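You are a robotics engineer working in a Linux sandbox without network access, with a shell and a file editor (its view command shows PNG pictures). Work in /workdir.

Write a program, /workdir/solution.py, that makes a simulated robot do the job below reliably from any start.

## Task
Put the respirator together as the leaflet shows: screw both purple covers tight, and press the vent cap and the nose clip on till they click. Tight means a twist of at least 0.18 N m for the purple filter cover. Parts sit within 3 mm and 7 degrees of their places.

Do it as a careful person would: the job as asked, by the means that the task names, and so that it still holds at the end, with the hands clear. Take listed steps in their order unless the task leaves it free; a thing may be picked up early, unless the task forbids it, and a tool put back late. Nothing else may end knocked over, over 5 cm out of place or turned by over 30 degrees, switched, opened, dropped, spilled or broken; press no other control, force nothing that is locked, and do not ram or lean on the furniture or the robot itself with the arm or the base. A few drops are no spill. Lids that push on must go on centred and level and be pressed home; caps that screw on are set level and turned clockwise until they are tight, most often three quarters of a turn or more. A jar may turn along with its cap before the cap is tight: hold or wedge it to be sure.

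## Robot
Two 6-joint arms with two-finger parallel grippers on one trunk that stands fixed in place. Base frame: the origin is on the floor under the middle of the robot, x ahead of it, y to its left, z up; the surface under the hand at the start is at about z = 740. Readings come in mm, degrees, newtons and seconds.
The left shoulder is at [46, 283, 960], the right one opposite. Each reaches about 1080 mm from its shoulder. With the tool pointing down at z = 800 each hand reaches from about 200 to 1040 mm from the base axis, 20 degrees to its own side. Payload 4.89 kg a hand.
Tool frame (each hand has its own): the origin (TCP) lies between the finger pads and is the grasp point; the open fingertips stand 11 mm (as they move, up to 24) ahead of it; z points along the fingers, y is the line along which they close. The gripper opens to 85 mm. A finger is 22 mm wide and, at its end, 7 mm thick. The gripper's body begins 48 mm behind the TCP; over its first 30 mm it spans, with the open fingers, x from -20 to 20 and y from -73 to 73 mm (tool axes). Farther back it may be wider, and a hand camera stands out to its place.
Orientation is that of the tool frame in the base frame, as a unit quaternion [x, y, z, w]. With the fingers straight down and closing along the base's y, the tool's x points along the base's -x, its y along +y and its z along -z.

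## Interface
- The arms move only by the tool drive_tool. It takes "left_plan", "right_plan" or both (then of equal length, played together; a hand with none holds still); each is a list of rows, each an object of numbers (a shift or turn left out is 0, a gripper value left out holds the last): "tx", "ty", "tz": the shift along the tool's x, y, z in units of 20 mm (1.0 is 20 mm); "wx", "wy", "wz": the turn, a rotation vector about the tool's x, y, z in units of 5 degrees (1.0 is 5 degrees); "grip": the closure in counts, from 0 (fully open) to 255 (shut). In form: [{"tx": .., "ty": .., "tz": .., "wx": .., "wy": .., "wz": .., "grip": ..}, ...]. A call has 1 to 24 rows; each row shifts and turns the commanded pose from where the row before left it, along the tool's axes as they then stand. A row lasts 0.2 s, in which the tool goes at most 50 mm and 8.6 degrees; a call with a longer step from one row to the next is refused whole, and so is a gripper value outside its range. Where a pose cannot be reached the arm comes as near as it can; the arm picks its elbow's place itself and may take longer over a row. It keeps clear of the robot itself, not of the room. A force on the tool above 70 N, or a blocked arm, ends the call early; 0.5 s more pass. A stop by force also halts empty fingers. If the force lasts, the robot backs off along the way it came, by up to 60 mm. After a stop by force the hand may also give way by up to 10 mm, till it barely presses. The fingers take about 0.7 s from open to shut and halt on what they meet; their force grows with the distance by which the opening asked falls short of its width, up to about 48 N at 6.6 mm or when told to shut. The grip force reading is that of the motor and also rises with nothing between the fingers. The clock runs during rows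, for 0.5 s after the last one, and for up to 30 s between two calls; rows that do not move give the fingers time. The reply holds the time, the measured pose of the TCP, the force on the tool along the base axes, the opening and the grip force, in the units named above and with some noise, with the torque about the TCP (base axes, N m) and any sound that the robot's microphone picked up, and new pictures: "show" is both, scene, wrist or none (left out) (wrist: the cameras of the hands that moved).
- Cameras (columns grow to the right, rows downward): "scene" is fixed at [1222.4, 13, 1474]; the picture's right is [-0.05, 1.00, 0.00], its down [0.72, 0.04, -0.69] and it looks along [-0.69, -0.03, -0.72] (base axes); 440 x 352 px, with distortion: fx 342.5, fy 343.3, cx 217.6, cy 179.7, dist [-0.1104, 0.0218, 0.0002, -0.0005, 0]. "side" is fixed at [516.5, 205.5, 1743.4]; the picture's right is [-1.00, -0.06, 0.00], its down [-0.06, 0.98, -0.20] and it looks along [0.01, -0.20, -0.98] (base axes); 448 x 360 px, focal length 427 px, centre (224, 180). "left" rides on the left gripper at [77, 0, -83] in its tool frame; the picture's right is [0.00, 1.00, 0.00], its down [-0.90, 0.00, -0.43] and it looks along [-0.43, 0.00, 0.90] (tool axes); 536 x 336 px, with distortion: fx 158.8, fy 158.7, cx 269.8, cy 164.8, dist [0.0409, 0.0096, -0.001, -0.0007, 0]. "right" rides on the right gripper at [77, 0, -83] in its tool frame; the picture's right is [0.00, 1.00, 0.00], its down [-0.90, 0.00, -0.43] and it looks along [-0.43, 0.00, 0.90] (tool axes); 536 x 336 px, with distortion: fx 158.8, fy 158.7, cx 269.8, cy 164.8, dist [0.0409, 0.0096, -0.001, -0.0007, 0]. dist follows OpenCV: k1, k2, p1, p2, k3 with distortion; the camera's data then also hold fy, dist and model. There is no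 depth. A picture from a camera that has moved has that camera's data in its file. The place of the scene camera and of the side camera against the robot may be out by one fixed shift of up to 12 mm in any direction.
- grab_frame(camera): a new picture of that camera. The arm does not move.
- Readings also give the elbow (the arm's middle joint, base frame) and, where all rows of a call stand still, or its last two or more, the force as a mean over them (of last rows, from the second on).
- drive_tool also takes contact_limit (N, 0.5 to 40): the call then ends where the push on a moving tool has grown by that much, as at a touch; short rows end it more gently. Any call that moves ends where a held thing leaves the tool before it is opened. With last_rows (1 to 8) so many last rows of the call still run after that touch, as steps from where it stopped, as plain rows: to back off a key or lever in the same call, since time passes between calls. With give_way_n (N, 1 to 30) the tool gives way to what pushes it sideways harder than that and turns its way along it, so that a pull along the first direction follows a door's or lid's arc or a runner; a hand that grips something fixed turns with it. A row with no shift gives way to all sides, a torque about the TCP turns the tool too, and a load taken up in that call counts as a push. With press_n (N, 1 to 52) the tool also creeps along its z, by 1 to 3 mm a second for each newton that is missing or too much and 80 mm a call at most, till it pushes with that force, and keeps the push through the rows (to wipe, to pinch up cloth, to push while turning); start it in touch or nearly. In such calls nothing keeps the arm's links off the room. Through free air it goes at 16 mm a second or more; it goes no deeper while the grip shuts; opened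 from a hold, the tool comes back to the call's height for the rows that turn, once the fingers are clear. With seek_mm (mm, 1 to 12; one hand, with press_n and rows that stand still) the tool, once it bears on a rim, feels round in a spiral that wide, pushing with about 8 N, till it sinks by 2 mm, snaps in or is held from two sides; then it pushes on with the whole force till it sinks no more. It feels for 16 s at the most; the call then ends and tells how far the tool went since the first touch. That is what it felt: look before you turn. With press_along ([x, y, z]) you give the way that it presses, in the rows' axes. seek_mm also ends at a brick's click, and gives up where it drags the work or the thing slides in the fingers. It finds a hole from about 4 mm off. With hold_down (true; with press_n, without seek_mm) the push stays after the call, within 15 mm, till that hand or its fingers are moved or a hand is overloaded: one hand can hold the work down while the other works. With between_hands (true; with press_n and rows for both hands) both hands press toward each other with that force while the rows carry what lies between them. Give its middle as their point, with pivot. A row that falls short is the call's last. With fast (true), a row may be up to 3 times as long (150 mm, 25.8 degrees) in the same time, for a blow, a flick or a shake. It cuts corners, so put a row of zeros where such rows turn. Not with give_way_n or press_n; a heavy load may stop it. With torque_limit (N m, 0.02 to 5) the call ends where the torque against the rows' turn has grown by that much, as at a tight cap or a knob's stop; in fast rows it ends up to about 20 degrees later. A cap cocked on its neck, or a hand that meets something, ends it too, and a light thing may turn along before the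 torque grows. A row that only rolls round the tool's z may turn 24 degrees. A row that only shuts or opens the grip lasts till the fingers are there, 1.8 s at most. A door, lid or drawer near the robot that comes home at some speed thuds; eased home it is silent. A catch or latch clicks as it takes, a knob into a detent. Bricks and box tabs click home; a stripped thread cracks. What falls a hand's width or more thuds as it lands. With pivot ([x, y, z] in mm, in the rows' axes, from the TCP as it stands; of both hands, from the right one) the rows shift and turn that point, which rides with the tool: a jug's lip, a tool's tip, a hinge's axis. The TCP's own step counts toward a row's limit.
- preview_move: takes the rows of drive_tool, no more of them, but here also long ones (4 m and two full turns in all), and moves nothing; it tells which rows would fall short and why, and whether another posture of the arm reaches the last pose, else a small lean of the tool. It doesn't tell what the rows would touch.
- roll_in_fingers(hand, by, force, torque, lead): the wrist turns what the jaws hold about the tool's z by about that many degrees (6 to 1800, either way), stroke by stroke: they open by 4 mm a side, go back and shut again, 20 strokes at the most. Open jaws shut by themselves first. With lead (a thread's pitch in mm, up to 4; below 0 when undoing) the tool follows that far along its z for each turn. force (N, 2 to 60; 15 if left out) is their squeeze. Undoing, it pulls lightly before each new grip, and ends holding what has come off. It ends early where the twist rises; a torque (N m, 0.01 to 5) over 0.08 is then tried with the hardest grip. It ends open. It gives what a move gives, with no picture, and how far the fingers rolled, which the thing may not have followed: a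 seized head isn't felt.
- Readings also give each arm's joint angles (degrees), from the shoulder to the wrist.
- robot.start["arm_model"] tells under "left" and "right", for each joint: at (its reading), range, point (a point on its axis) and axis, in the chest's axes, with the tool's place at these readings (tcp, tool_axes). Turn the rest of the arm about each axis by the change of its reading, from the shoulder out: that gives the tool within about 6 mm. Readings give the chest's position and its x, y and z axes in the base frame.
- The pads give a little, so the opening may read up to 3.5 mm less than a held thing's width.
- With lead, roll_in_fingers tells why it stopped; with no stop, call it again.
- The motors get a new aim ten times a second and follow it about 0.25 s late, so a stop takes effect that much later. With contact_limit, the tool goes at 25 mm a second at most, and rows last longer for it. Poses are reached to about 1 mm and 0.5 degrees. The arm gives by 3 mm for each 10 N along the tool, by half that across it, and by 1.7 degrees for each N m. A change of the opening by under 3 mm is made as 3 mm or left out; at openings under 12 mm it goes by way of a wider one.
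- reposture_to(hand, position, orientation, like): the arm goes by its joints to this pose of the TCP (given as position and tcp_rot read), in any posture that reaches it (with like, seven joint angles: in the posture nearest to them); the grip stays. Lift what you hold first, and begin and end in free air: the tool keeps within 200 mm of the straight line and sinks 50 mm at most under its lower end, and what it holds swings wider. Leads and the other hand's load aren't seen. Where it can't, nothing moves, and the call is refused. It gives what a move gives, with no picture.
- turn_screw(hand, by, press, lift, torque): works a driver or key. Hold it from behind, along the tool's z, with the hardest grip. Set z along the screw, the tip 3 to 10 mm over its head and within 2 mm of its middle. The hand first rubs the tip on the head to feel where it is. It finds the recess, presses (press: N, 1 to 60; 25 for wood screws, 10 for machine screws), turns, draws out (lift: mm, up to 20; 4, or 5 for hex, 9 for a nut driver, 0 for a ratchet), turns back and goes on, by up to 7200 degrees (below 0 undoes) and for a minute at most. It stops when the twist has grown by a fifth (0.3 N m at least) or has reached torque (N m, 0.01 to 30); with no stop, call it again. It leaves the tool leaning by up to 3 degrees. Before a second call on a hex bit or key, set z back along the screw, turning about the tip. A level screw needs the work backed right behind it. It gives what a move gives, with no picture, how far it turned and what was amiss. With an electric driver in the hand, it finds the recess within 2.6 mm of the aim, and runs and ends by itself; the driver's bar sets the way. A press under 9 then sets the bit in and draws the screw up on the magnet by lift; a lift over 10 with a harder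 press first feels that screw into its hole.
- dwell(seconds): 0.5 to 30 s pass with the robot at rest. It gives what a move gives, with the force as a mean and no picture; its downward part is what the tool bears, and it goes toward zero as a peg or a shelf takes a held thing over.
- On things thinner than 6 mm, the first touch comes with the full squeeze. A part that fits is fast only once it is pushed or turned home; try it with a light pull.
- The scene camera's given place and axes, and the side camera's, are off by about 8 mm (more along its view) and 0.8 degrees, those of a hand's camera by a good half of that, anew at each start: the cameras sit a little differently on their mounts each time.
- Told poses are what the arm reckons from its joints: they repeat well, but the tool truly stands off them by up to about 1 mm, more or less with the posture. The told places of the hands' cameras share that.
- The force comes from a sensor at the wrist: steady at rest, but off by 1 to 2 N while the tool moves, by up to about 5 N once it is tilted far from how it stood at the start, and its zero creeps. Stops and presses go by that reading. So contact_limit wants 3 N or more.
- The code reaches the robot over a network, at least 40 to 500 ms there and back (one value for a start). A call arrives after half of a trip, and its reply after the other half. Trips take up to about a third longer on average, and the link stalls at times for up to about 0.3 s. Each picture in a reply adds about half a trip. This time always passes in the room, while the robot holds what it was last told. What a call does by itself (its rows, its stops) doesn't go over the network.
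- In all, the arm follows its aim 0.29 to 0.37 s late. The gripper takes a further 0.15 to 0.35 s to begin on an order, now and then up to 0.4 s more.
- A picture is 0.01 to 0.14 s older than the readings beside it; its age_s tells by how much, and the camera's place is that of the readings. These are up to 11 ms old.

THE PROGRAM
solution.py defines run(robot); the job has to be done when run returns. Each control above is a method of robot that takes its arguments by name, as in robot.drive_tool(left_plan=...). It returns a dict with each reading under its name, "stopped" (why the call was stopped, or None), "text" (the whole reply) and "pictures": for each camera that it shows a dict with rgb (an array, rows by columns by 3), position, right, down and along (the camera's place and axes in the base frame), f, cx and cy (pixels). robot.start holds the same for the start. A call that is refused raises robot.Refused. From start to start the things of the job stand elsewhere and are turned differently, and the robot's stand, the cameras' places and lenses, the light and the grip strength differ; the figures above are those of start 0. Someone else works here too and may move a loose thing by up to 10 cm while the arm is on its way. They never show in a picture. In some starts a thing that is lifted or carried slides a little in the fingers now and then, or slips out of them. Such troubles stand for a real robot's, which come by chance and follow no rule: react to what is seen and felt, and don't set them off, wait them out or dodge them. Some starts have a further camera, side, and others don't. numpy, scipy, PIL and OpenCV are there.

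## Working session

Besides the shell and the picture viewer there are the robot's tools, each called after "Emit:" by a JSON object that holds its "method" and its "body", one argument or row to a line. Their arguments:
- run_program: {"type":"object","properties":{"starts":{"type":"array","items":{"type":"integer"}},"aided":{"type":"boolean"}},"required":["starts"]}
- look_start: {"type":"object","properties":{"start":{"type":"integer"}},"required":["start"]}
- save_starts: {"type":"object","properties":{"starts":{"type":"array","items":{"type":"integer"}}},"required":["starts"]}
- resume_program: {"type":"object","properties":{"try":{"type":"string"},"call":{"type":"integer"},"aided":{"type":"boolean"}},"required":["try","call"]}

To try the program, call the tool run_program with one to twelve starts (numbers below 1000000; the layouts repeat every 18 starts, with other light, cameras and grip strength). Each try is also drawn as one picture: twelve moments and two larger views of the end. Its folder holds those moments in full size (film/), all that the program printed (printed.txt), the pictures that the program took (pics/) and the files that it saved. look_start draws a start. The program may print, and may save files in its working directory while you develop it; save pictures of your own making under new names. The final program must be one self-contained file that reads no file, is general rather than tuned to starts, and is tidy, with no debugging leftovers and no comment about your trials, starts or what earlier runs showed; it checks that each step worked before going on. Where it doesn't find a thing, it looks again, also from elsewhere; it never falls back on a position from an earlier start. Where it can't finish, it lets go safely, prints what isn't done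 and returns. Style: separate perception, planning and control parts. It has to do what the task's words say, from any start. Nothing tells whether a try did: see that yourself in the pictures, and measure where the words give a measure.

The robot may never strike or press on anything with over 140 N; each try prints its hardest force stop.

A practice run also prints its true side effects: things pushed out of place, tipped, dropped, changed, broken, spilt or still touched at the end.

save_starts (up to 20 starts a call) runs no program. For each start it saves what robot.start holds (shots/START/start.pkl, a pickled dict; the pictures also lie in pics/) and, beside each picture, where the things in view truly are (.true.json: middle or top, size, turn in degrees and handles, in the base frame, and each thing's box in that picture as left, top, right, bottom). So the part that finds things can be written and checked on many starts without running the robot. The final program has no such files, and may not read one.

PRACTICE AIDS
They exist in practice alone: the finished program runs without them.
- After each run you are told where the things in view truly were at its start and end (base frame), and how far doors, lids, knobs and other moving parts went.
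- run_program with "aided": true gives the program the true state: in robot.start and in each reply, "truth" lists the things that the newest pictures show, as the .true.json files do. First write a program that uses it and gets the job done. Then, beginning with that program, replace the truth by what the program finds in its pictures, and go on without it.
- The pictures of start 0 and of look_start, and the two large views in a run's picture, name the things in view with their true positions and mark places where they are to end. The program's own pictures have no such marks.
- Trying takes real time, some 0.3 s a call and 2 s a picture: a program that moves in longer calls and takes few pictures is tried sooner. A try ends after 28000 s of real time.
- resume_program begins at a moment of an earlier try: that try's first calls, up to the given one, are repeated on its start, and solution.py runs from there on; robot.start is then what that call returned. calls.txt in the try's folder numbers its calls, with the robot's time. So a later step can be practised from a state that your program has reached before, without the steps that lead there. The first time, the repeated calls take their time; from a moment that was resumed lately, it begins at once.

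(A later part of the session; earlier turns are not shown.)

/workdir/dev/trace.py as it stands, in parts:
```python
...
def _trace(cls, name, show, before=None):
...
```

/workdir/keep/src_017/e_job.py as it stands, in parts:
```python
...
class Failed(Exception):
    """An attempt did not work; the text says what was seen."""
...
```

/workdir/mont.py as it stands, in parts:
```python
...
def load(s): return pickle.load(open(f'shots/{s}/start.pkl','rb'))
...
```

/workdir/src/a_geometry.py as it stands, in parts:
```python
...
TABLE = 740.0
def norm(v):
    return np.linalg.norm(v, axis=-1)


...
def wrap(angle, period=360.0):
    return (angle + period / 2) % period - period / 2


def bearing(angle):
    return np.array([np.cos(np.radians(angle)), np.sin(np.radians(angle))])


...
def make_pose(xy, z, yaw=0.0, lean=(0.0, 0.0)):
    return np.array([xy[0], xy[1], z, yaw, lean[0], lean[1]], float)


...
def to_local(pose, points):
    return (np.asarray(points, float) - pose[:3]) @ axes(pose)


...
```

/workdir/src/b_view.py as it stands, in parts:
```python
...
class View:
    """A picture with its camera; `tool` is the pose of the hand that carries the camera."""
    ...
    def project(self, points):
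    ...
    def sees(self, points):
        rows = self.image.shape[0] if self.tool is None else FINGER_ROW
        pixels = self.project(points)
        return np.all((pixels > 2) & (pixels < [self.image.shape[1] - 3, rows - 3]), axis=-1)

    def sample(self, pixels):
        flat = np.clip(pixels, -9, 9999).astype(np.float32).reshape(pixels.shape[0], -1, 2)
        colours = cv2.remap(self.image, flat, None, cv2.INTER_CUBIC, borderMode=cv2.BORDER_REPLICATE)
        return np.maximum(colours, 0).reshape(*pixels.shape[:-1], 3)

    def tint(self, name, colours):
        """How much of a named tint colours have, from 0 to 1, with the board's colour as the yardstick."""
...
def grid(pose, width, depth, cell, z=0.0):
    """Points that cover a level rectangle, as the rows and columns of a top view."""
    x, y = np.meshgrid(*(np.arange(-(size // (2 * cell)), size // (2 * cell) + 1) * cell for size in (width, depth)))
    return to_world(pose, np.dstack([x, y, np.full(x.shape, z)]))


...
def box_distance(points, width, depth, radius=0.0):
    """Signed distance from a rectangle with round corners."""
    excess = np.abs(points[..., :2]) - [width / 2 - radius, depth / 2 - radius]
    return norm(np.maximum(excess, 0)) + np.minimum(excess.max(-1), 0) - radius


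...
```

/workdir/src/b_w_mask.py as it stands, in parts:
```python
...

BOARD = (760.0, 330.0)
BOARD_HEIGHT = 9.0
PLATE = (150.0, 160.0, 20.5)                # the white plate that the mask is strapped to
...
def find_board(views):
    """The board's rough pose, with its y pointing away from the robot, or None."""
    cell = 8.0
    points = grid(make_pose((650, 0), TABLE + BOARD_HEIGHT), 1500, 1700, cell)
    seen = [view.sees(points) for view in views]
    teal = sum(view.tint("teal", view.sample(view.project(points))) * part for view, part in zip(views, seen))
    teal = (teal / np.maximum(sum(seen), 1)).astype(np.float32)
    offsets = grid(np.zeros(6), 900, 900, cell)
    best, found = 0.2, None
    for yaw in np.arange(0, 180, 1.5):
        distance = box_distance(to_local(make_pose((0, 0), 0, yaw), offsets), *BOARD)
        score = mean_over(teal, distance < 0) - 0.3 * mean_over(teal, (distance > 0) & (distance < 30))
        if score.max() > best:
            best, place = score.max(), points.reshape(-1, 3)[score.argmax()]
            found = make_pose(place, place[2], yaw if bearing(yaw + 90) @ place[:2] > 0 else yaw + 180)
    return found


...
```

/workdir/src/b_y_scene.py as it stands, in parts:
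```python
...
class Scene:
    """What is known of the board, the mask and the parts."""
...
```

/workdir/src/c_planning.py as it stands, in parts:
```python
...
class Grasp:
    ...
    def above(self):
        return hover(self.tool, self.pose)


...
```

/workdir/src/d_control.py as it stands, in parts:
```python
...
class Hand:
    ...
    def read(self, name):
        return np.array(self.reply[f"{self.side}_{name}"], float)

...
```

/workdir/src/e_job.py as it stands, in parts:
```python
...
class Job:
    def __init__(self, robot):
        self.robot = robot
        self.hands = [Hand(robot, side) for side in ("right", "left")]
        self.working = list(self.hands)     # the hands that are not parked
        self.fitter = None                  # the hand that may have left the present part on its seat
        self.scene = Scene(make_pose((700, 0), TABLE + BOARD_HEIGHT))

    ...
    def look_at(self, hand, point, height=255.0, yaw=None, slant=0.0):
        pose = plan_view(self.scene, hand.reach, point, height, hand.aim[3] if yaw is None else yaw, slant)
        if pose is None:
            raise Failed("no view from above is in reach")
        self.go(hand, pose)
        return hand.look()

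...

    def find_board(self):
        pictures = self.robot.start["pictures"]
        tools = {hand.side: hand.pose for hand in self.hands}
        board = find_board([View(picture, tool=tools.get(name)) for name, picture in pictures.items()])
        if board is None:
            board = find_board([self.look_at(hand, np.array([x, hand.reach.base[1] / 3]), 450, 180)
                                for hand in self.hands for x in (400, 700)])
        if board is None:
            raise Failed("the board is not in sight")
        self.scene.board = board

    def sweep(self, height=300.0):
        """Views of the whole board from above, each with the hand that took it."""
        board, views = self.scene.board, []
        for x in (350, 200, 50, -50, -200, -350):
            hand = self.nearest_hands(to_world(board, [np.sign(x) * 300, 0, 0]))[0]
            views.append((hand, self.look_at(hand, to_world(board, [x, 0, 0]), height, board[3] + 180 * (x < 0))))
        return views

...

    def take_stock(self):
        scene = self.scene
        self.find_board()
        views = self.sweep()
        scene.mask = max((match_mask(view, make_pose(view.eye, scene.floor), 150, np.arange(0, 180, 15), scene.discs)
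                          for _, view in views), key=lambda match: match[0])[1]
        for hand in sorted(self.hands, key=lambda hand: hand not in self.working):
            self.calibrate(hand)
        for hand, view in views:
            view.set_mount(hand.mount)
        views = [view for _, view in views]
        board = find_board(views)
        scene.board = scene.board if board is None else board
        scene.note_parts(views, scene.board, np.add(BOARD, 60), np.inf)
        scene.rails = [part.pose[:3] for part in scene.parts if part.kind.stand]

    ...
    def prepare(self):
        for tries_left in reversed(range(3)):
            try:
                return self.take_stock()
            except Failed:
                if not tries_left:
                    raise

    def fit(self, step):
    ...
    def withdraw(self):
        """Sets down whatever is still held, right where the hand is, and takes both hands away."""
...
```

Emit:
{"method": "save_starts", "body": {
  "starts": [700040,700041,700042,700043,700044,700045,700046,700047,700048,700049,700050,700051,700052,700053,700054,700055,700056,700057,700058,700059]
}}

```text
shots/700040: start.pkl, pics/000_scene.true.json, pics/000_right.true.json, pics/000_left.true.json, pics/000_side.true.json
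shots/700041: start.pkl, pics/000_scene.true.json, pics/000_right.true.json, pics/000_left.true.json, pics/000_side.true.json
shots/700042: start.pkl, pics/000_scene.true.json, pics/000_right.true.json, pics/000_left.true.json, pics/000_side.true.json
shots/700043: start.pkl, pics/000_scene.true.json, pics/000_right.true.json, pics/000_left.true.json, pics/000_side.true.json
shots/700044: start.pkl, pics/000_scene.true.json, pics/000_right.true.json, pics/000_left.true.json, pics/000_side.true.json
shots/700045: start.pkl, pics/000_scene.true.json, pics/000_right.true.json, pics/000_left.true.json, pics/000_side.true.json
shots/700046: start.pkl, pics/000_scene.true.json, pics/000_right.true.json, pics/000_left.true.json, pics/000_side.true.json
shots/700047: start.pkl, pics/000_scene.true.json, pics/000_right.true.json, pics/000_left.true.json, pics/000_side.true.json
shots/700048: start.pkl, pics/000_scene.true.json, pics/000_right.true.json, pics/000_left.true.json, pics/000_side.true.json
shots/700049: start.pkl, pics/000_scene.true.json, pics/000_right.true.json, pics/000_left.true.json, pics/000_side.true.json
shots/700050: start.pkl, pics/000_scene.true.json, pics/000_right.true.json, pics/000_left.true.json, pics/000_side.true.json
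shots/700051: start.pkl, pics/000_scene.true.json, pics/000_right.true.json, pics/000_left.true.json, pics/000_side.true.json
shots/700052: start.pkl, pics/000_scene.true.json, pics/000_right.true.json, pics/000_left.true.json, pics/000_side.true.json
shots/700053: start.pkl, pics/000_scene.true.json, pics/000_right.true.json, pics/000_left.true.json, pics/000_side.true.json
shots/700054: start.pkl, pics/000_scene.true.json, pics/000_right.true.json, pics/000_left.true.json, pics/000_side.true.json
shots/700055: start.pkl, pics/000_scene.true.json, pics/000_right.true.json, pics/000_left.true.json, pics/000_side.true.json
shots/700056: start.pkl, pics/000_scene.true.json, pics/000_right.true.json, pics/000_left.true.json, pics/000_side.true.json
shots/700057: start.pkl, pics/000_scene.true.json, pics/000_right.true.json, pics/000_left.true.json, pics/000_side.true.json
shots/700058: start.pkl, pics/000_scene.true.json, pics/000_right.true.json, pics/000_left.true.json, pics/000_side.true.json
shots/700059: start.pkl, pics/000_scene.true.json, pics/000_right.true.json, pics/000_left.true.json, pics/000_side.true.json
```

```bash
cd /workdir && cat src/a_geometry.py; python3 - <<'E'
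import json,glob,os
for s in list(range(18))+list(range(700000,700036)):
    ts=[t for f in glob.glob(f'/workdir/shots/{s}/pics/*.true.json') for t in (lambda d: d if isinstance(d,list) else d.get('things',[]))(json.load(open(f)))]
    b=[t for t in ts if 'board' in t['name']][0]
    sc=json.load(open(f'/workdir/shots/{s}/pics/000_scene.json'))
    print(s,s%18,b['centre'],b['yaw'],os.path.exists(f'/workdir/shots/{s}/pics/000_side.png'),sc['position'])
E
```

```text
"""Puts a respirator together: valves, rings, nose clip, vent cap, cartridges, discs, covers.

Lengths are in mm, angles in degrees and forces in N, in the robot's base frame.
A pose is [x, y, z, yaw, lean_x, lean_y]: a place, a turn about the vertical, and then a tilt that
swings the downward axis toward the level vector `lean`, whose length is the angle.
"""
from contextlib import suppress
from dataclasses import dataclass
from functools import partial

import cv2
import numpy as np
from scipy.ndimage import maximum_filter
from scipy.optimize import least_squares
from scipy.spatial.transform import Rotation

# ======================================================================================
# Geometry
# ======================================================================================

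UP = np.array([0.0, 0.0, 1.0])
FLIP = np.diag([1.0, -1.0, -1.0])
CAMERA = np.array([77.0, 0.0, -83.0])       # a hand's camera, in the tool frame
TABLE = 740.0


def norm(v):
    return np.linalg.norm(v, axis=-1)


def unit(v):
    return v / np.maximum(norm(v), 1e-9)[..., None]


def wrap(angle, period=360.0):
    return (angle + period / 2) % period - period / 2


def bearing(angle):
    return np.array([np.cos(np.radians(angle)), np.sin(np.radians(angle))])


def turn(degrees):
    return Rotation.from_rotvec(np.radians(degrees)).as_matrix()


def make_pose(xy, z, yaw=0.0, lean=(0.0, 0.0)):
    return np.array([xy[0], xy[1], z, yaw, lean[0], lean[1]], float)


def raised(pose, height):
    return pose + [0, 0, height, 0, 0, 0]


def axes(pose):
    """Axes of a thing at this pose; its z points up."""
    return turn([pose[5], -pose[4], 0]) @ turn([0, 0, pose[3]])


def tool_axes(pose):
    """Axes of a tool at this pose; its z points down and its camera lies toward the yaw."""
    return axes(pose) @ FLIP


def pose_from_axes(place, frame, near_yaw=0.0):
    lean = -unit(frame[:2, 2]) * np.degrees(np.arccos(np.clip(frame[2, 2], -1, 1)))
    level = turn([lean[1], -lean[0], 0]).T @ frame
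    yaw = np.degrees(np.arctan2(level[1, 0], level[0, 0]))
    return np.r_[place, near_yaw + wrap(yaw - near_yaw), lean]


def to_world(pose, points):
    return np.asarray(points, float) @ axes(pose).T + pose[:3]


def to_local(pose, points):
    return (np.asarray(points, float) - pose[:3]) @ axes(pose)


def compose(pose, local):
    """A pose that is given in the frame of another."""
    return pose_from_axes(to_world(pose, local[:3]), axes(pose) @ axes(local), pose[3] + local[3])


def relative(pose, other):
    """The other pose in the frame of this one."""
    return pose_from_axes(to_local(pose, other[:3]), axes(pose).T @ axes(other), other[3] - pose[3])


def turned_to(pose, yaw):
    return np.r_[pose[:3], yaw, pose[4:]]


def circle(radius, z, count=60):
    """Points of a circle and their outward normals."""
    out = np.c_[bearing(np.arange(count) * 360 / count).T, np.zeros(count)]
    return out * radius + z * UP, out


def rounded(width, depth, radius, z, step=3.0):
    """Points of a rectangle with round corners and their outward normals."""
    points, normals = [], []
    for side in range(4):
        a, b = (width / 2, depth / 2) if side % 2 == 0 else (depth / 2, width / 2)
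        count = max(1, round(2 * (b - radius) / step))
        along = ((np.arange(count) + 0.5) / count * 2 - 1) * (b - radius)
        bend = max(2, round(radius * np.pi / 2 / step))
        arc = np.c_[bearing((np.arange(bend) + 0.5) * 90 / bend).T, np.zeros(bend)]
        frame = turn([0, 0, 90 * side]).T
        points += [np.c_[np.full(count, a), along, np.full(count, z)] @ frame,
                   (arc * radius + [a - radius, b - radius, z]) @ frame]
        normals += [np.tile(frame[0], (count, 1)), arc @ frame]
    return np.vstack(points), np.vstack(normals)


def tip_ahead(opening):
    """How far the fingertips stand ahead of the TCP."""
    return np.interp(opening, [0, 18.4, 32.4, 45.4, 58.3, 72.4, 85.3], [24.2, 24.2, 23.4, 21.9, 19.3, 15.6, 11.0])


class Reach:
    """Closed-form reach of one arm, from the model that the robot gives."""

    def __init__(self, start, side):
        model = start["arm_model"][side]
        chest, origin = np.array(start["chest axes"]).T, np.array(start["chest position"])
        point, axis = np.array(model["point"]) @ chest.T + origin, np.array(model["axis"]) @ chest.T
        across = axis[1]
        self.base = np.r_[point[0, :2], point[1, 2]]
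        self.span = sum(norm(np.cross(point[b] - point[a], across)) for a, b in ((1, 3), (3, 4)))
        self.offset = (point[6] - point[0]) @ across
        self.link = abs((point[6] - point[5]) @ axis[5])
        self.tool = abs((chest @ model["tcp"] + origin - point[5]) @ axis[6])
        self.roll_limit = model["range"][6][1]
        self.roll_sense = np.sign((chest @ model["tcp"] + origin - point[5]) @ axis[6])

    def _wrist(self, pose):
        down = tool_axes(pose)[:, 2]
        wrist = pose[:3] - self.tool * down - self.base
        heading = np.degrees(np.arctan2(wrist[1], wrist[0]) - np.arcsin(np.clip(self.offset / norm(wrist[:2]), -1, 1)))
        across = np.r_[bearing(heading + 90), 0]
        return wrist - self.link * unit(np.cross(down, across)) - self.offset * across, heading

    def heading(self, xy):
        """Bearing along which the arm stretches to this place."""
        return self._wrist(make_pose(xy, TABLE))[1]

    def roll(self, pose):
        """Angle of the last joint, clockwise from above."""
        return self._wrist(pose)[1] + 180 - pose[3]

    def yaws(self, xy, through, step):
        """The yaws, `step` apart and passing through a given one, that the wrist's range holds at this place."""
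        middle = self.heading(xy) + 180
        return middle + wrap(through + np.arange(0, 360, step) - middle)

    def slack(self, pose):
        """Length that the arm has to spare at this pose; far below zero where the wrist can't roll so far."""
        if abs(self.roll(pose)) > self.roll_limit - 9:
            return -999.0
        return self.span - norm(self._wrist(pose)[0])

0 0 [610.0, -73.0, 748.0] -135.0 True [1222.4, 13.0, 1474.0]
1 1 [716.0, -37.0, 748.0] -135.0 True [1062.4, 648.9, 1371.7]
2 2 [681.0, -2.0, 748.0] -135.0 True [826.9, 551.1, 1597.5]
3 3 [646.0, 33.0, 748.0] -135.0 True [-45.5, -114.9, 1407.8]
4 4 [646.0, -37.0, 748.0] -135.0 True [1008.1, 534.6, 1428.8]
5 5 [681.0, -2.0, 748.0] -135.0 True [-17.5, -104.0, 1466.1]
6 6 [681.0, -2.0, 748.0] -135.0 True [1496.0, 220.9, 1772.6]
7 7 [646.0, 33.0, 748.0] -135.0 True [63.5, 30.7, 1606.2]
8 8 [675.0, -76.0, 748.0] -135.0 True [877.0, 567.6, 1364.5]
9 9 [716.0, -108.0, 748.0] -135.0 True [920.9, 594.0, 1377.1]
10 10 [681.0, -2.0, 748.0] -135.0 True [759.3, 701.8, 1564.6]
11 11 [716.0, -37.0, 748.0] -135.0 True [946.1, 1311.9, 1760.8]
12 12 [681.0, -73.0, 748.0] -135.0 True [715.5, 591.6, 1529.5]
13 13 [646.0, 104.0, 748.0] -135.0 True [-146.1, 143.8, 1474.4]
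14 14 [681.0, -73.0, 748.0] -135.0 True [714.4, 677.8, 1424.0]
15 15 [646.0, -37.0, 748.0] -135.0 True [116.8, -17.0, 1592.2]
16 16 [681.0, -73.0, 748.0] -135.0 True [843.1, 467.5, 1613.7]
17 17 [716.0, 33.0, 748.0] -135.0 True [928.4, 745.3, 1364.9]
700000 16 [681.0, -73.0, 748.0] -135.0 True [-49.4, -200.9, 1366.3]
700001 17 [716.0, 33.0, 748.0] -135.0 True [41.6, -9.8, 1453.3]
700002 0 [610.0, -73.0, 748.0] -135.0 True [113.3, -190.5, 1614.9]
700003 1 [716.0, -37.0, 748.0] -135.0 True [826.9, 978.9, 1661.7]
700004 2 [681.0, -2.0, 748.0] -135.0 True [948.0, 606.8, 1496.3]
700005 3 [646.0, 33.0, 748.0] -135.0 True [992.5, 1017.8, 1537.5]
700006 4 [646.0, -37.0, 748.0] -135.0 True [108.9, -45.6, 1623.8]
700007 5 [681.0, -2.0, 748.0] -135.0 True [920.5, 1008.1, 1514.1]
700008 6 [681.0, -2.0, 748.0] -135.0 True [1146.6, 371.7, 1548.8]
700009 7 [646.0, 33.0, 748.0] -135.0 True [69.6, -85.8, 1587.5]
700010 8 [675.0, -76.0, 748.0] -135.0 True [556.6, 898.6, 1596.2]
700011 9 [716.0, -108.0, 748.0] -135.0 True [1081.8, 469.9, 1421.5]
700012 10 [681.0, -2.0, 748.0] -135.0 True [-100.5, 117.3, 1464.4]
700013 11 [716.0, -37.0, 748.0] -135.0 True [739.2, 704.2, 1362.2]
700014 12 [681.0, -73.0, 748.0] -135.0 True [992.7, 594.4, 1425.2]
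700015 13 [646.0, 104.0, 748.0] -135.0 True [-136.6, -194.1, 1366.5]Traceback (most recent call last):
  File "<stdin>", line 4, in <module>
IndexError: list index out of range
```

```bash
cd /workdir && cat > dev/t_board2.py <<'E'
exec(open('dev/load.py').read())
import json,re,sys
from PIL import Image
TB={0:(610,-73),1:(716,-37),2:(681,-2),3:(646,33),4:(646,-37),5:(681,-2),6:(681,-2),7:(646,33),8:(675,-76),9:(716,-108),10:(681,-2),11:(716,-37),12:(681,-73),13:(646,104),14:(681,-73),15:(646,-37),16:(681,-73),17:(716,33)}
def load_start(folder):
    vs={}
    for n in ('scene','side','left','right'):
        f=f'{folder}/000_{n}.json'
        if not os.path.exists(f): continue
        p=json.load(open(f)); p['rgb']=np.array(Image.open(f[:-4]+'png').convert('RGB'))
        vs[n]=View(p,tool=(np.zeros(6) if n in('left','right') else None))
    return vs
CASES={}
for f in sorted(glob.glob('shots/*/pics'))+sorted(glob.glob('runs/*/pics')):
    m=re.search(r'(?:shots/|start)(\d+)/pics',f)
    if m and os.path.exists(f+'/000_scene.json') and int(m[1]) not in CASES: CASES[int(m[1])]=f
def err(b,s):
    if b is None: return (np.inf,np.inf)
    d=to_local(make_pose(TB[s%18],749,225),b[:3]); return d[0],d[1],wrap(b[3]-225)
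E
cat > dev/t_board3.py <<'E'
exec(open('dev/t_board2.py').read())
print(len(CASES))
maps={}
points = grid(make_pose((650, 0), TABLE + BOARD_HEIGHT), 1500, 1700, 8.)
for s,f in CASES.items():
    vs=load_start(f)
    maps[s]={n:(v.tint('teal',v.sample(v.project(points))).astype(np.float16),v.sees(points),v.eye,v.board) for n,v in vs.items()}
pickle.dump(maps,open('dev/maps.pkl','wb'))
print('no side',[s for s in maps if 'side' not in maps[s]])
E
time python3 dev/t_board3.py; python3 - <<'E'
import pickle
d=pickle.load(open('/workdir/shots/700016/start.pkl','rb'))
print({k:(v if k not in('pictures','arm_model','text') else '...') for k,v in d.items()})
print(d['arm_model']['left'])
E
sed -n 1,60p src/d_control.py
```

```text
177
no side []
{'stopped': None, 'text': '...', 'time': 0.0, 'left_position': [678.9, 286.1, 1023.6], 'left_tcp_rot': [0.0, 1.0, 0.0, 0.0], 'left_ft_force': [0.0, 0.0, 0.0], 'left_moment': [0.0, 0.0, 0.0], 'left_gripper_width': 85.2, 'left_grip_force': 0.0, 'left_joint angles': [0.0, 19.0, 0.0, 85.1, 104.2, 90.0, 0.0], 'left_elbow': [198.9, 412.9, 1362.3], 'right_position': [620.0, -396.7, 1082.5], 'right_tcp_rot': [-0.001, 1.0, 0.0, 0.001], 'right_ft_force': [0.0, 0.0, 0.0], 'right_moment': [0.0, 0.0, 0.0], 'right_gripper_width': 85.2, 'right_grip_force': 0.1, 'right_joint angles': [-11.5, 7.5, 0.0, 90.8, 98.5, 90.0, -11.6], 'right_elbow': [116.1, -423.9, 1380.8], 'chest position': [0.1, -0.0, 960.0], 'chest axes': [[1.0, 0.0, 0.0], [0.0, 1.0, 0.0], [0.0, 0.0, 1.0]], 'pictures': '...', 'arm_model': '...'}
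{'at': [-0.03, 19.04, 0.0, 85.15, 104.19, 90.0, -0.05], 'range': [[-170.0, 170.0], [-95.0, 112.0], [0.0, 0.0], [2.0, 164.0], [-66.0, 273.0], [-170.0, 170.0], [-175.0, 175.0]], 'point': [[60.0, 420.0, 0.0], [60.1, 282.0, 0.0], [60.1, 282.0, 0.0], [198.7, 413.1, 401.7], [578.7, 413.3, 305.6], [578.8, 286.3, 305.6], [678.8, 286.3, 205.6]], 'axis': [[0.0, 0.0, -1.0], [-0.0005, 1.0, 0.0], [0.0, 0.0, 0.0], [-0.0005, 1.0, 0.0], [0.0005, -1.0, 0.0], [1.0, 0.0005, -0.0001], [0.0001, 0.0, 1.0]], 'slides': [False, False, False, False, False, False, False], 'tcp': [678.8, 286.3, 63.6], 'tool_axes': [[-1.0, 0.0003, 0.0001], [0.0003, 1.0, 0.0], [-0.0001, 0.0, -1.0]]}

# ======================================================================================
# Control
# ======================================================================================

GIVE = 0.4                                  # mm by which an arm yields along the tool for each newton
TIGHT = 0.42                                # N m; well over the twist that counts as tight


class Failed(Exception):
    """Something did not work; the text says what was seen or felt."""


class Lost(Failed):
    """The part is no longer in the fingers."""


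class Missing(Failed):
    """The whole board has been searched for a part in vain."""


class Hand:
    """One arm with its gripper and camera."""

    def __init__(self, robot, side):
        self.robot, self.side = robot, side
        self.reach = Reach(robot.start, side)
        self.reply = robot.start
        self.aim = self.pose                        # the commanded pose, as far as it is known
        self.mount = np.zeros(6)                    # how the camera sits off its told place
        self.hold = None                            # the tool's pose in the frame of the part that it holds
        self.clicked = False

    def read(self, name):
        return np.array(self.reply[f"{self.side}_{name}"], float)

    @property
    def pose(self):
        frame = Rotation.from_quat(self.read("tcp_rot")).as_matrix() @ FLIP
        place = self.read("position")
        return pose_from_axes(place, frame, self.reach.heading(place) + 180 - self.roll)

    @property
    def roll(self):
        return self.reach.roll_sense * self.read("joint angles")[-1]

    @property
    def opening(self):
        return float(self.read("gripper_width"))

    def _take(self, reply):
        self.reply = reply
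        heard = " ".join(line for line in reply["text"].splitlines() if "heard" in line)
        self.clicked |= "snap" in heard or "click" in heard
        return reply["stopped"]

    def _drive(self, rows, **options):
        try:
            stopped = self._take(self.robot.drive_tool(**{self.side + "_plan": rows}, **options))
        except self.robot.Refused as refusal:
real	0m14.759s
user	0m13.874s
sys	0m0.514s
```

```bash
cd /workdir && cat > dev/t_board4.py <<'E'
exec(open('dev/t_board2.py').read())
maps=L('dev/maps.pkl')
cell=8.
points = grid(make_pose((650, 0), TABLE + BOARD_HEIGHT), 1500, 1700, cell)
offsets = grid(np.zeros(6), 900, 900, cell)
KER=[(yaw,(lambda d:(d<0)/(d<0).sum()-0.3*((d>0)&(d<30))/((d>0)&(d<30)).sum())(box_distance(to_local(make_pose((0, 0), 0, yaw), offsets), *BOARD)).astype(np.float32)) for yaw in np.arange(0,180,3)]
far=norm(points[...,:2]-[650,0])>300
def fb(m,restrict):
    teal=(sum(t.astype(np.float32)*s for t,s,*_ in m)/np.maximum(sum(s.astype(int) for _,s,*_ in m),1)).astype(np.float32)
    best=(-1,None)
    for yaw,k in KER:
        sc=cv2.filter2D(teal,-1,k,borderType=cv2.BORDER_REPLICATE)
        if restrict: sc[far]=-1
        if sc.max()>best[0]:
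            place=points.reshape(-1,3)[sc.argmax()]
            best=sc.max(),make_pose(place, place[2], yaw if bearing(yaw + 90) @ place[:2] > 0 else yaw + 180)
    return best
for names in (('scene','side','left','right'),('scene','left','right')):
    R=[]
    for s,m in maps.items():
        sc,b=fb([m[n] for n in names],True); R.append((s,sc,*err(b,s)))
    R=np.array(R); print(names); print(np.percentile(abs(R[:,1:]),[0,5,50,95,100],axis=0))
    bad=R[(abs(R[:,2])>40)|(abs(R[:,3])>20)|(abs(R[:,4])>5)]; print(bad[np.argsort(bad[:,1])])
E
time python3 dev/t_board4.py
```

```text
('scene', 'side', 'left', 'right')
[[ 0.59  0.71  0.    0.  ]
 [ 0.66  0.71  0.    0.  ]
 [ 0.71  3.54  4.24  0.  ]
 [ 0.74 13.44 10.75  0.  ]
 [ 0.75 41.72 17.68  0.  ]]
[[2006.      0.65  -41.72    2.12    0.  ]]
('scene', 'left', 'right')
[[ 0.5   0.71  0.    0.  ]
 [ 0.66  1.27  0.    0.  ]
 [ 0.7   6.36  4.95  0.  ]
 [ 0.74 25.6  16.26  0.  ]
 [ 0.75 41.72 33.23  3.  ]]
[[  5004.        0.5      -0.71     33.23      0.  ]
 [  3014.        0.66    -41.72      2.12      0.  ]
 [  2006.        0.67    -41.72      2.12      0.  ]
 [  2004.        0.68    -13.44    -23.33      0.  ]
 [700048.        0.68     -2.12    -23.33      0.  ]
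 [700031.        0.69     14.85     23.33      0.  ]
 [700044.        0.69    -13.44    -23.33      0.  ]]
real	1m13.798s
user	1m8.211s
sys	0m5.760s
```

```bash
cd /workdir && python3 - <<'E'
import re
p='src/b_w_mask.py'; s=open(p).read()
s=s.replace('''BOARD = (760.0, 330.0)
''','''WORKPLACE, LEEWAY = (650.0, 0.0), 300.0     # the arms cover a board whose middle lies this near that place
BOARD = (760.0, 330.0)
''')
s=s.replace('''    points = grid(make_pose((650, 0), TABLE + BOARD_HEIGHT), 1500, 1700, cell)
''','''    points = grid(make_pose(WORKPLACE, TABLE + BOARD_HEIGHT), 1500, 1500, cell)
''')
s=s.replace("    best, found = 0.2, None\n    for yaw in np.arange(0, 180, 1.5):","    best, found = 0.45, None\n    for yaw in np.arange(0, 180, 1.5):")
s=s.replace('''(distance > 0) & (distance < 30))
''','''(distance > 0) & (distance < 30))
        score[norm(points[..., :2] - WORKPLACE) > LEEWAY] = -np.inf
''')
open(p,'w').write(s)
p='src/e_job.py'; s=open(p).read()
old=s[s.index("    def find_board(self):"):s.index("    def sweep(self")]
new='''    def search_board(self):
        """Looks for the board from high above."""
        board = find_board([self.look_at(hand, np.add(WORKPLACE, (x, hand.reach.base[1] / 3)), 450, 180)
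                            for hand in self.hands for x in (-250, 50)])
        if board is None:
            raise Failed("the board is not in sight")
        return board

'''
s=s.replace(old,new)
s=s.replace('''    def take_stock(self):
        scene = self.scene
        self.find_board()
''','''    def take_stock(self, board):
        scene = self.scene
        scene.board = self.search_board() if board is None else board
''')
s=s.replace('''        for tries_left in reversed(range(3)):
            try:
                return self.take_stock()
            except Failed:
                if not tries_left:
                    raise
''','''        tools = {hand.side: hand.pose for hand in self.hands}
        board = find_board([View(picture, tool=tools.get(name)) for name, picture in self.robot.start["pictures"].items()])
        for tries_left in reversed(range(3)):
            try:
                return self.take_stock(board)
            except Failed:
                board = None
                if not tries_left:
                    raise
''')
s=s.replace("Scene(make_pose((700, 0), TABLE + BOARD_HEIGHT))","Scene(make_pose(WORKPLACE, TABLE + BOARD_HEIGHT))")
open(p,'w').write(s)
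E
diff -r keep/src_051 src; awk 'length>122{print FILENAME": "FNR": "length}' src/*; cat build.sh; cat dev/trace.py; cat dev/x_first.py
```

```text
diff -r keep/src_051/b_w_mask.py src/b_w_mask.py
3a4
> WORKPLACE, LEEWAY = (650.0, 0.0), 300.0     # the arms cover a board whose middle lies this near that place
20c21
<     points = grid(make_pose((650, 0), TABLE + BOARD_HEIGHT), 1500, 1700, cell)
---
>     points = grid(make_pose(WORKPLACE, TABLE + BOARD_HEIGHT), 1500, 1500, cell)
25c26
<     best, found = 0.2, None
---
>     best, found = 0.45, None
28a30
>         score[norm(points[..., :2] - WORKPLACE) > LEEWAY] = -np.inf
diff -r keep/src_051/e_job.py src/e_job.py
21c21
<         self.scene = Scene(make_pose((700, 0), TABLE + BOARD_HEIGHT))
---
>         self.scene = Scene(make_pose(WORKPLACE, TABLE + BOARD_HEIGHT))
49,55c49,52
<     def find_board(self):
<         pictures = self.robot.start["pictures"]
<         tools = {hand.side: hand.pose for hand in self.hands}
<         board = find_board([View(picture, tool=tools.get(name)) for name, picture in pictures.items()])
<         if board is None:
<             board = find_board([self.look_at(hand, np.array([x, hand.reach.base[1] / 3]), 450, 180)
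<                                 for hand in self.hands for x in (400, 700)])
---
>     def search_board(self):
>         """Looks for the board from high above."""
>         board = find_board([self.look_at(hand, np.add(WORKPLACE, (x, hand.reach.base[1] / 3)), 450, 180)
>                             for hand in self.hands for x in (-250, 50)])
58c55
<         self.scene.board = board
---
>         return board
85c82
<     def take_stock(self):
---
>     def take_stock(self, board):
87c84
<         self.find_board()
---
>         scene.board = self.search_board() if board is None else board
375a373,374
>         tools = {hand.side: hand.pose for hand in self.hands}
>         board = find_board([View(picture, tool=tools.get(name)) for name, picture in self.robot.start["pictures"].items()])
378c377
<                 return self.take_stock()
---
>                 return self.take_stock(board)
379a379
>                 board = None
src/e_job.py: 374: 123
#!/bin/sh
cd /workdir; cat src/*.py > solution.py; [ "$1" = final ] || cat dev/trace.py >> solution.py; python3 -m py_compile solution.py && wc -l solution.py


# ---- development harness ----
import pickle, sys, time, traceback
np.set_printoptions(suppress=True, linewidth=200, precision=1)
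LOG = []; TRACE = []; NOTES = []; JOB = [None, -1]
def say(text, loud=False):
    TRACE.append(text)
    if loud: NOTES.append(f's{JOB[1]}[{len(LOG)}] ' + text.strip()[:90])
def _where():
    f = sys._getframe(2)
    while f.f_code.co_name in ('look', 'look_at', '_w', '<listcomp>', '<genexpr>', '_look'): f = f.f_back
    return f.f_code.co_name
def _look(self):
    self.rest(); r = self.robot.grab_frame(camera=self.side); j = JOB[0]
    LOG.append(dict(tag=_where(), side=self.side, pic=r['pictures'][self.side], pose=self.pose, mount=self.mount, truth=r.get('truth'), opening=self.opening,
                    step=JOB[1], time=self.reply['time'], mask=j.scene.mask, board=j.scene.board, hold=self.hold, grip=float(self.read('grip_force'))))
    return View(r['pictures'][self.side], self.mount, self.pose)
Hand.look = _look
def _trace(cls, name, show, before=None):
    inner = getattr(cls, name)
    def _w(self, *a, **k):
        if before: before(self, *a, **k)
        try: r = inner(self, *a, **k)
        except Exception as e:
            if not getattr(e, 'said', 0): say(f'  !{name}: {type(e).__name__} {e}', True)
            e.said = 1; raise
        text = show(self, r, *a, **k)
        if text: say(text)
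        return r
    setattr(cls, name, _w)
def _step(j, step, *a): JOB[1] = STEPS.index(step)
_trace(Job, 'attempt', lambda *a: '', _step)
_trace(Job, 'try_seat', lambda j, r, h, s: say('   tried seat, fast %s' % bool(j.fitter), True))
_trace(Job, 'pick', lambda j, r, s: f'[{len(LOG)}] t={r[0].reply["time"]:.0f} pick {s.kind.name} {r[0].side} at {r[0].pose} hold {r[0].hold} w={r[0].opening} g={r[0].read("grip_force")}')
_trace(Job, 'calibrate', lambda j, r, h: f'calibrated {h.side} {h.mount} mask {j.scene.mask}')
_trace(Job, 'take_stock', lambda j, r: 'stock ' + ' '.join(f'{p.kind.name.split()[0][:4]}{p.kind.name.split()[1][:4]}:{p.score:.2f}' for p in j.scene.parts))
_trace(Job, 'lay_down', lambda j, r, *a: f'   laid at {j.scene.parts[-1].pose}')
_trace(Job, 'aim_at_seat', lambda j, r, *a: f'   aim {r}')
_trace(Job, 'press_home', lambda j, r, h, s: f'   proud {r:.1f} clicked {h.clicked}')
_trace(Hand, 'feel', lambda h, r, g, **k: f'      feel {r} {(h.pose - g)[:3]} F {h.read("ft_force")}' if h.hold is not None else '')
def _press(h, r, f, *a, **k):
    if 'seek_mm' in k: say(f'      seek {r[0]} ' + str(r[1])[25:70], 'sank' not in str(r[1]))
_trace(Hand, 'press', _press)
_trace(Hand, 'screw', lambda h, r, *a: f'   screwed {r} t={h.reply["time"]} {h.pose} M {h.read("moment")}')
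#_trace(Job, 'choose_hand', lambda j, r, p, s: f'   choose {r.side} {p.pose[:2]} of ' + ' '.join(f'{q.pose[:2]}{q.score:.2f}' for q in j.scene.parts if q.kind is p.kind))
_take = Hand._take
def _take2(self, reply):
    heard = [l for l in reply['text'].splitlines() if 'heard' in l]
    s = reply['stopped']
    if heard or (s and 'force on the tool changed' not in s): say(f'     * {reply["time"]} {heard} {(s or "")[:90].split("): ")[-1]} at {reply[self.side + "_position"]}', 'thud' in str(heard) or '70 N' in str(s) or 'left the' in str(s))
    return _take(self, reply)
Hand._take = _take2
_job_init = Job.__init__
def _init(self, robot): JOB[0] = self; _job_init(self, robot)
Job.__init__ = _init
_run = run
def run(robot):
    t = time.process_time()
    try: _run(robot)
    except Exception: say(traceback.format_exc()); print(traceback.format_exc()[-500:])
    print('last step', JOB[1], 'cpu', round(time.process_time() - t), 'pics', len(LOG), '|', ' | '.join(NOTES)[:900])
    open('trace.txt', 'w').write('\n'.join(TRACE) + '\n')
    pickle.dump(dict(start=dict(robot.start), log=LOG), open('data.pkl', 'wb'))

def run(robot):
    job = Job(robot)
    take = Hand._take
    def _t(self, reply):
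        print(self.side, reply['time'], reply['stopped'], reply[self.side + '_position'], reply[self.side + '_joint angles'], reply[self.side + '_elbow'], reply[self.side + '_ft_force'])
        if reply['stopped']:
            print(reply['text'][:600]); [robot.grab_frame(camera=c) for c in ('scene', 'side', 'right')]
        return take(self, reply)
    Hand._take = _t
    move = Hand.move
    def _m(self, *path, **k): print('move', self.side, self.aim, *path); return move(self, *path, **k)
    Hand.move = _m
    print(robot.start['right_joint angles'], robot.start['right_position'], job.hands[0].reach.base)
    try: job.find_board(); print(job.scene.board); job.sweep()
    except Failed as e: print(e)
```

```bash
cd /workdir && python3 - <<'E'
p='src/e_job.py'; s=open(p).read()
s=s.replace('''        tools = {hand.side: hand.pose for hand in self.hands}
        board = find_board([View(picture, tool=tools.get(name)) for name, picture in self.robot.start["pictures"].items()])
''','''        pictures, tools = self.robot.start["pictures"], {hand.side: hand.pose for hand in self.hands}
        board = find_board([View(picture, tool=tools.get(name)) for name, picture in pictures.items()])
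''')
open(p,'w').write(s)
p='dev/trace.py'; s=open(p).read()
s=s.replace("_trace(Job, 'take_stock', lambda j, r:","_trace(Job, 'take_stock', lambda j, r, *a:")
open(p,'w').write(s)
E
cat > dev/x_search.py <<'E'

def run(robot):
    job = Job(robot); JOB[0] = job
    pictures, tools = robot.start["pictures"], {hand.side: hand.pose for hand in job.hands}
    print('start', find_board([View(picture, tool=tools.get(name)) for name, picture in pictures.items()]))
    try:
        job.scene.board = job.search_board(); print('above', job.scene.board)
        print('sweep', find_board([v for _, v in job.sweep()]))
        print('again', job.search_board())
    except Failed as e: print(e)
    job.withdraw()
E
./build.sh; cat dev/x_search.py >> solution.py
```

```text
1542 solution.py
```

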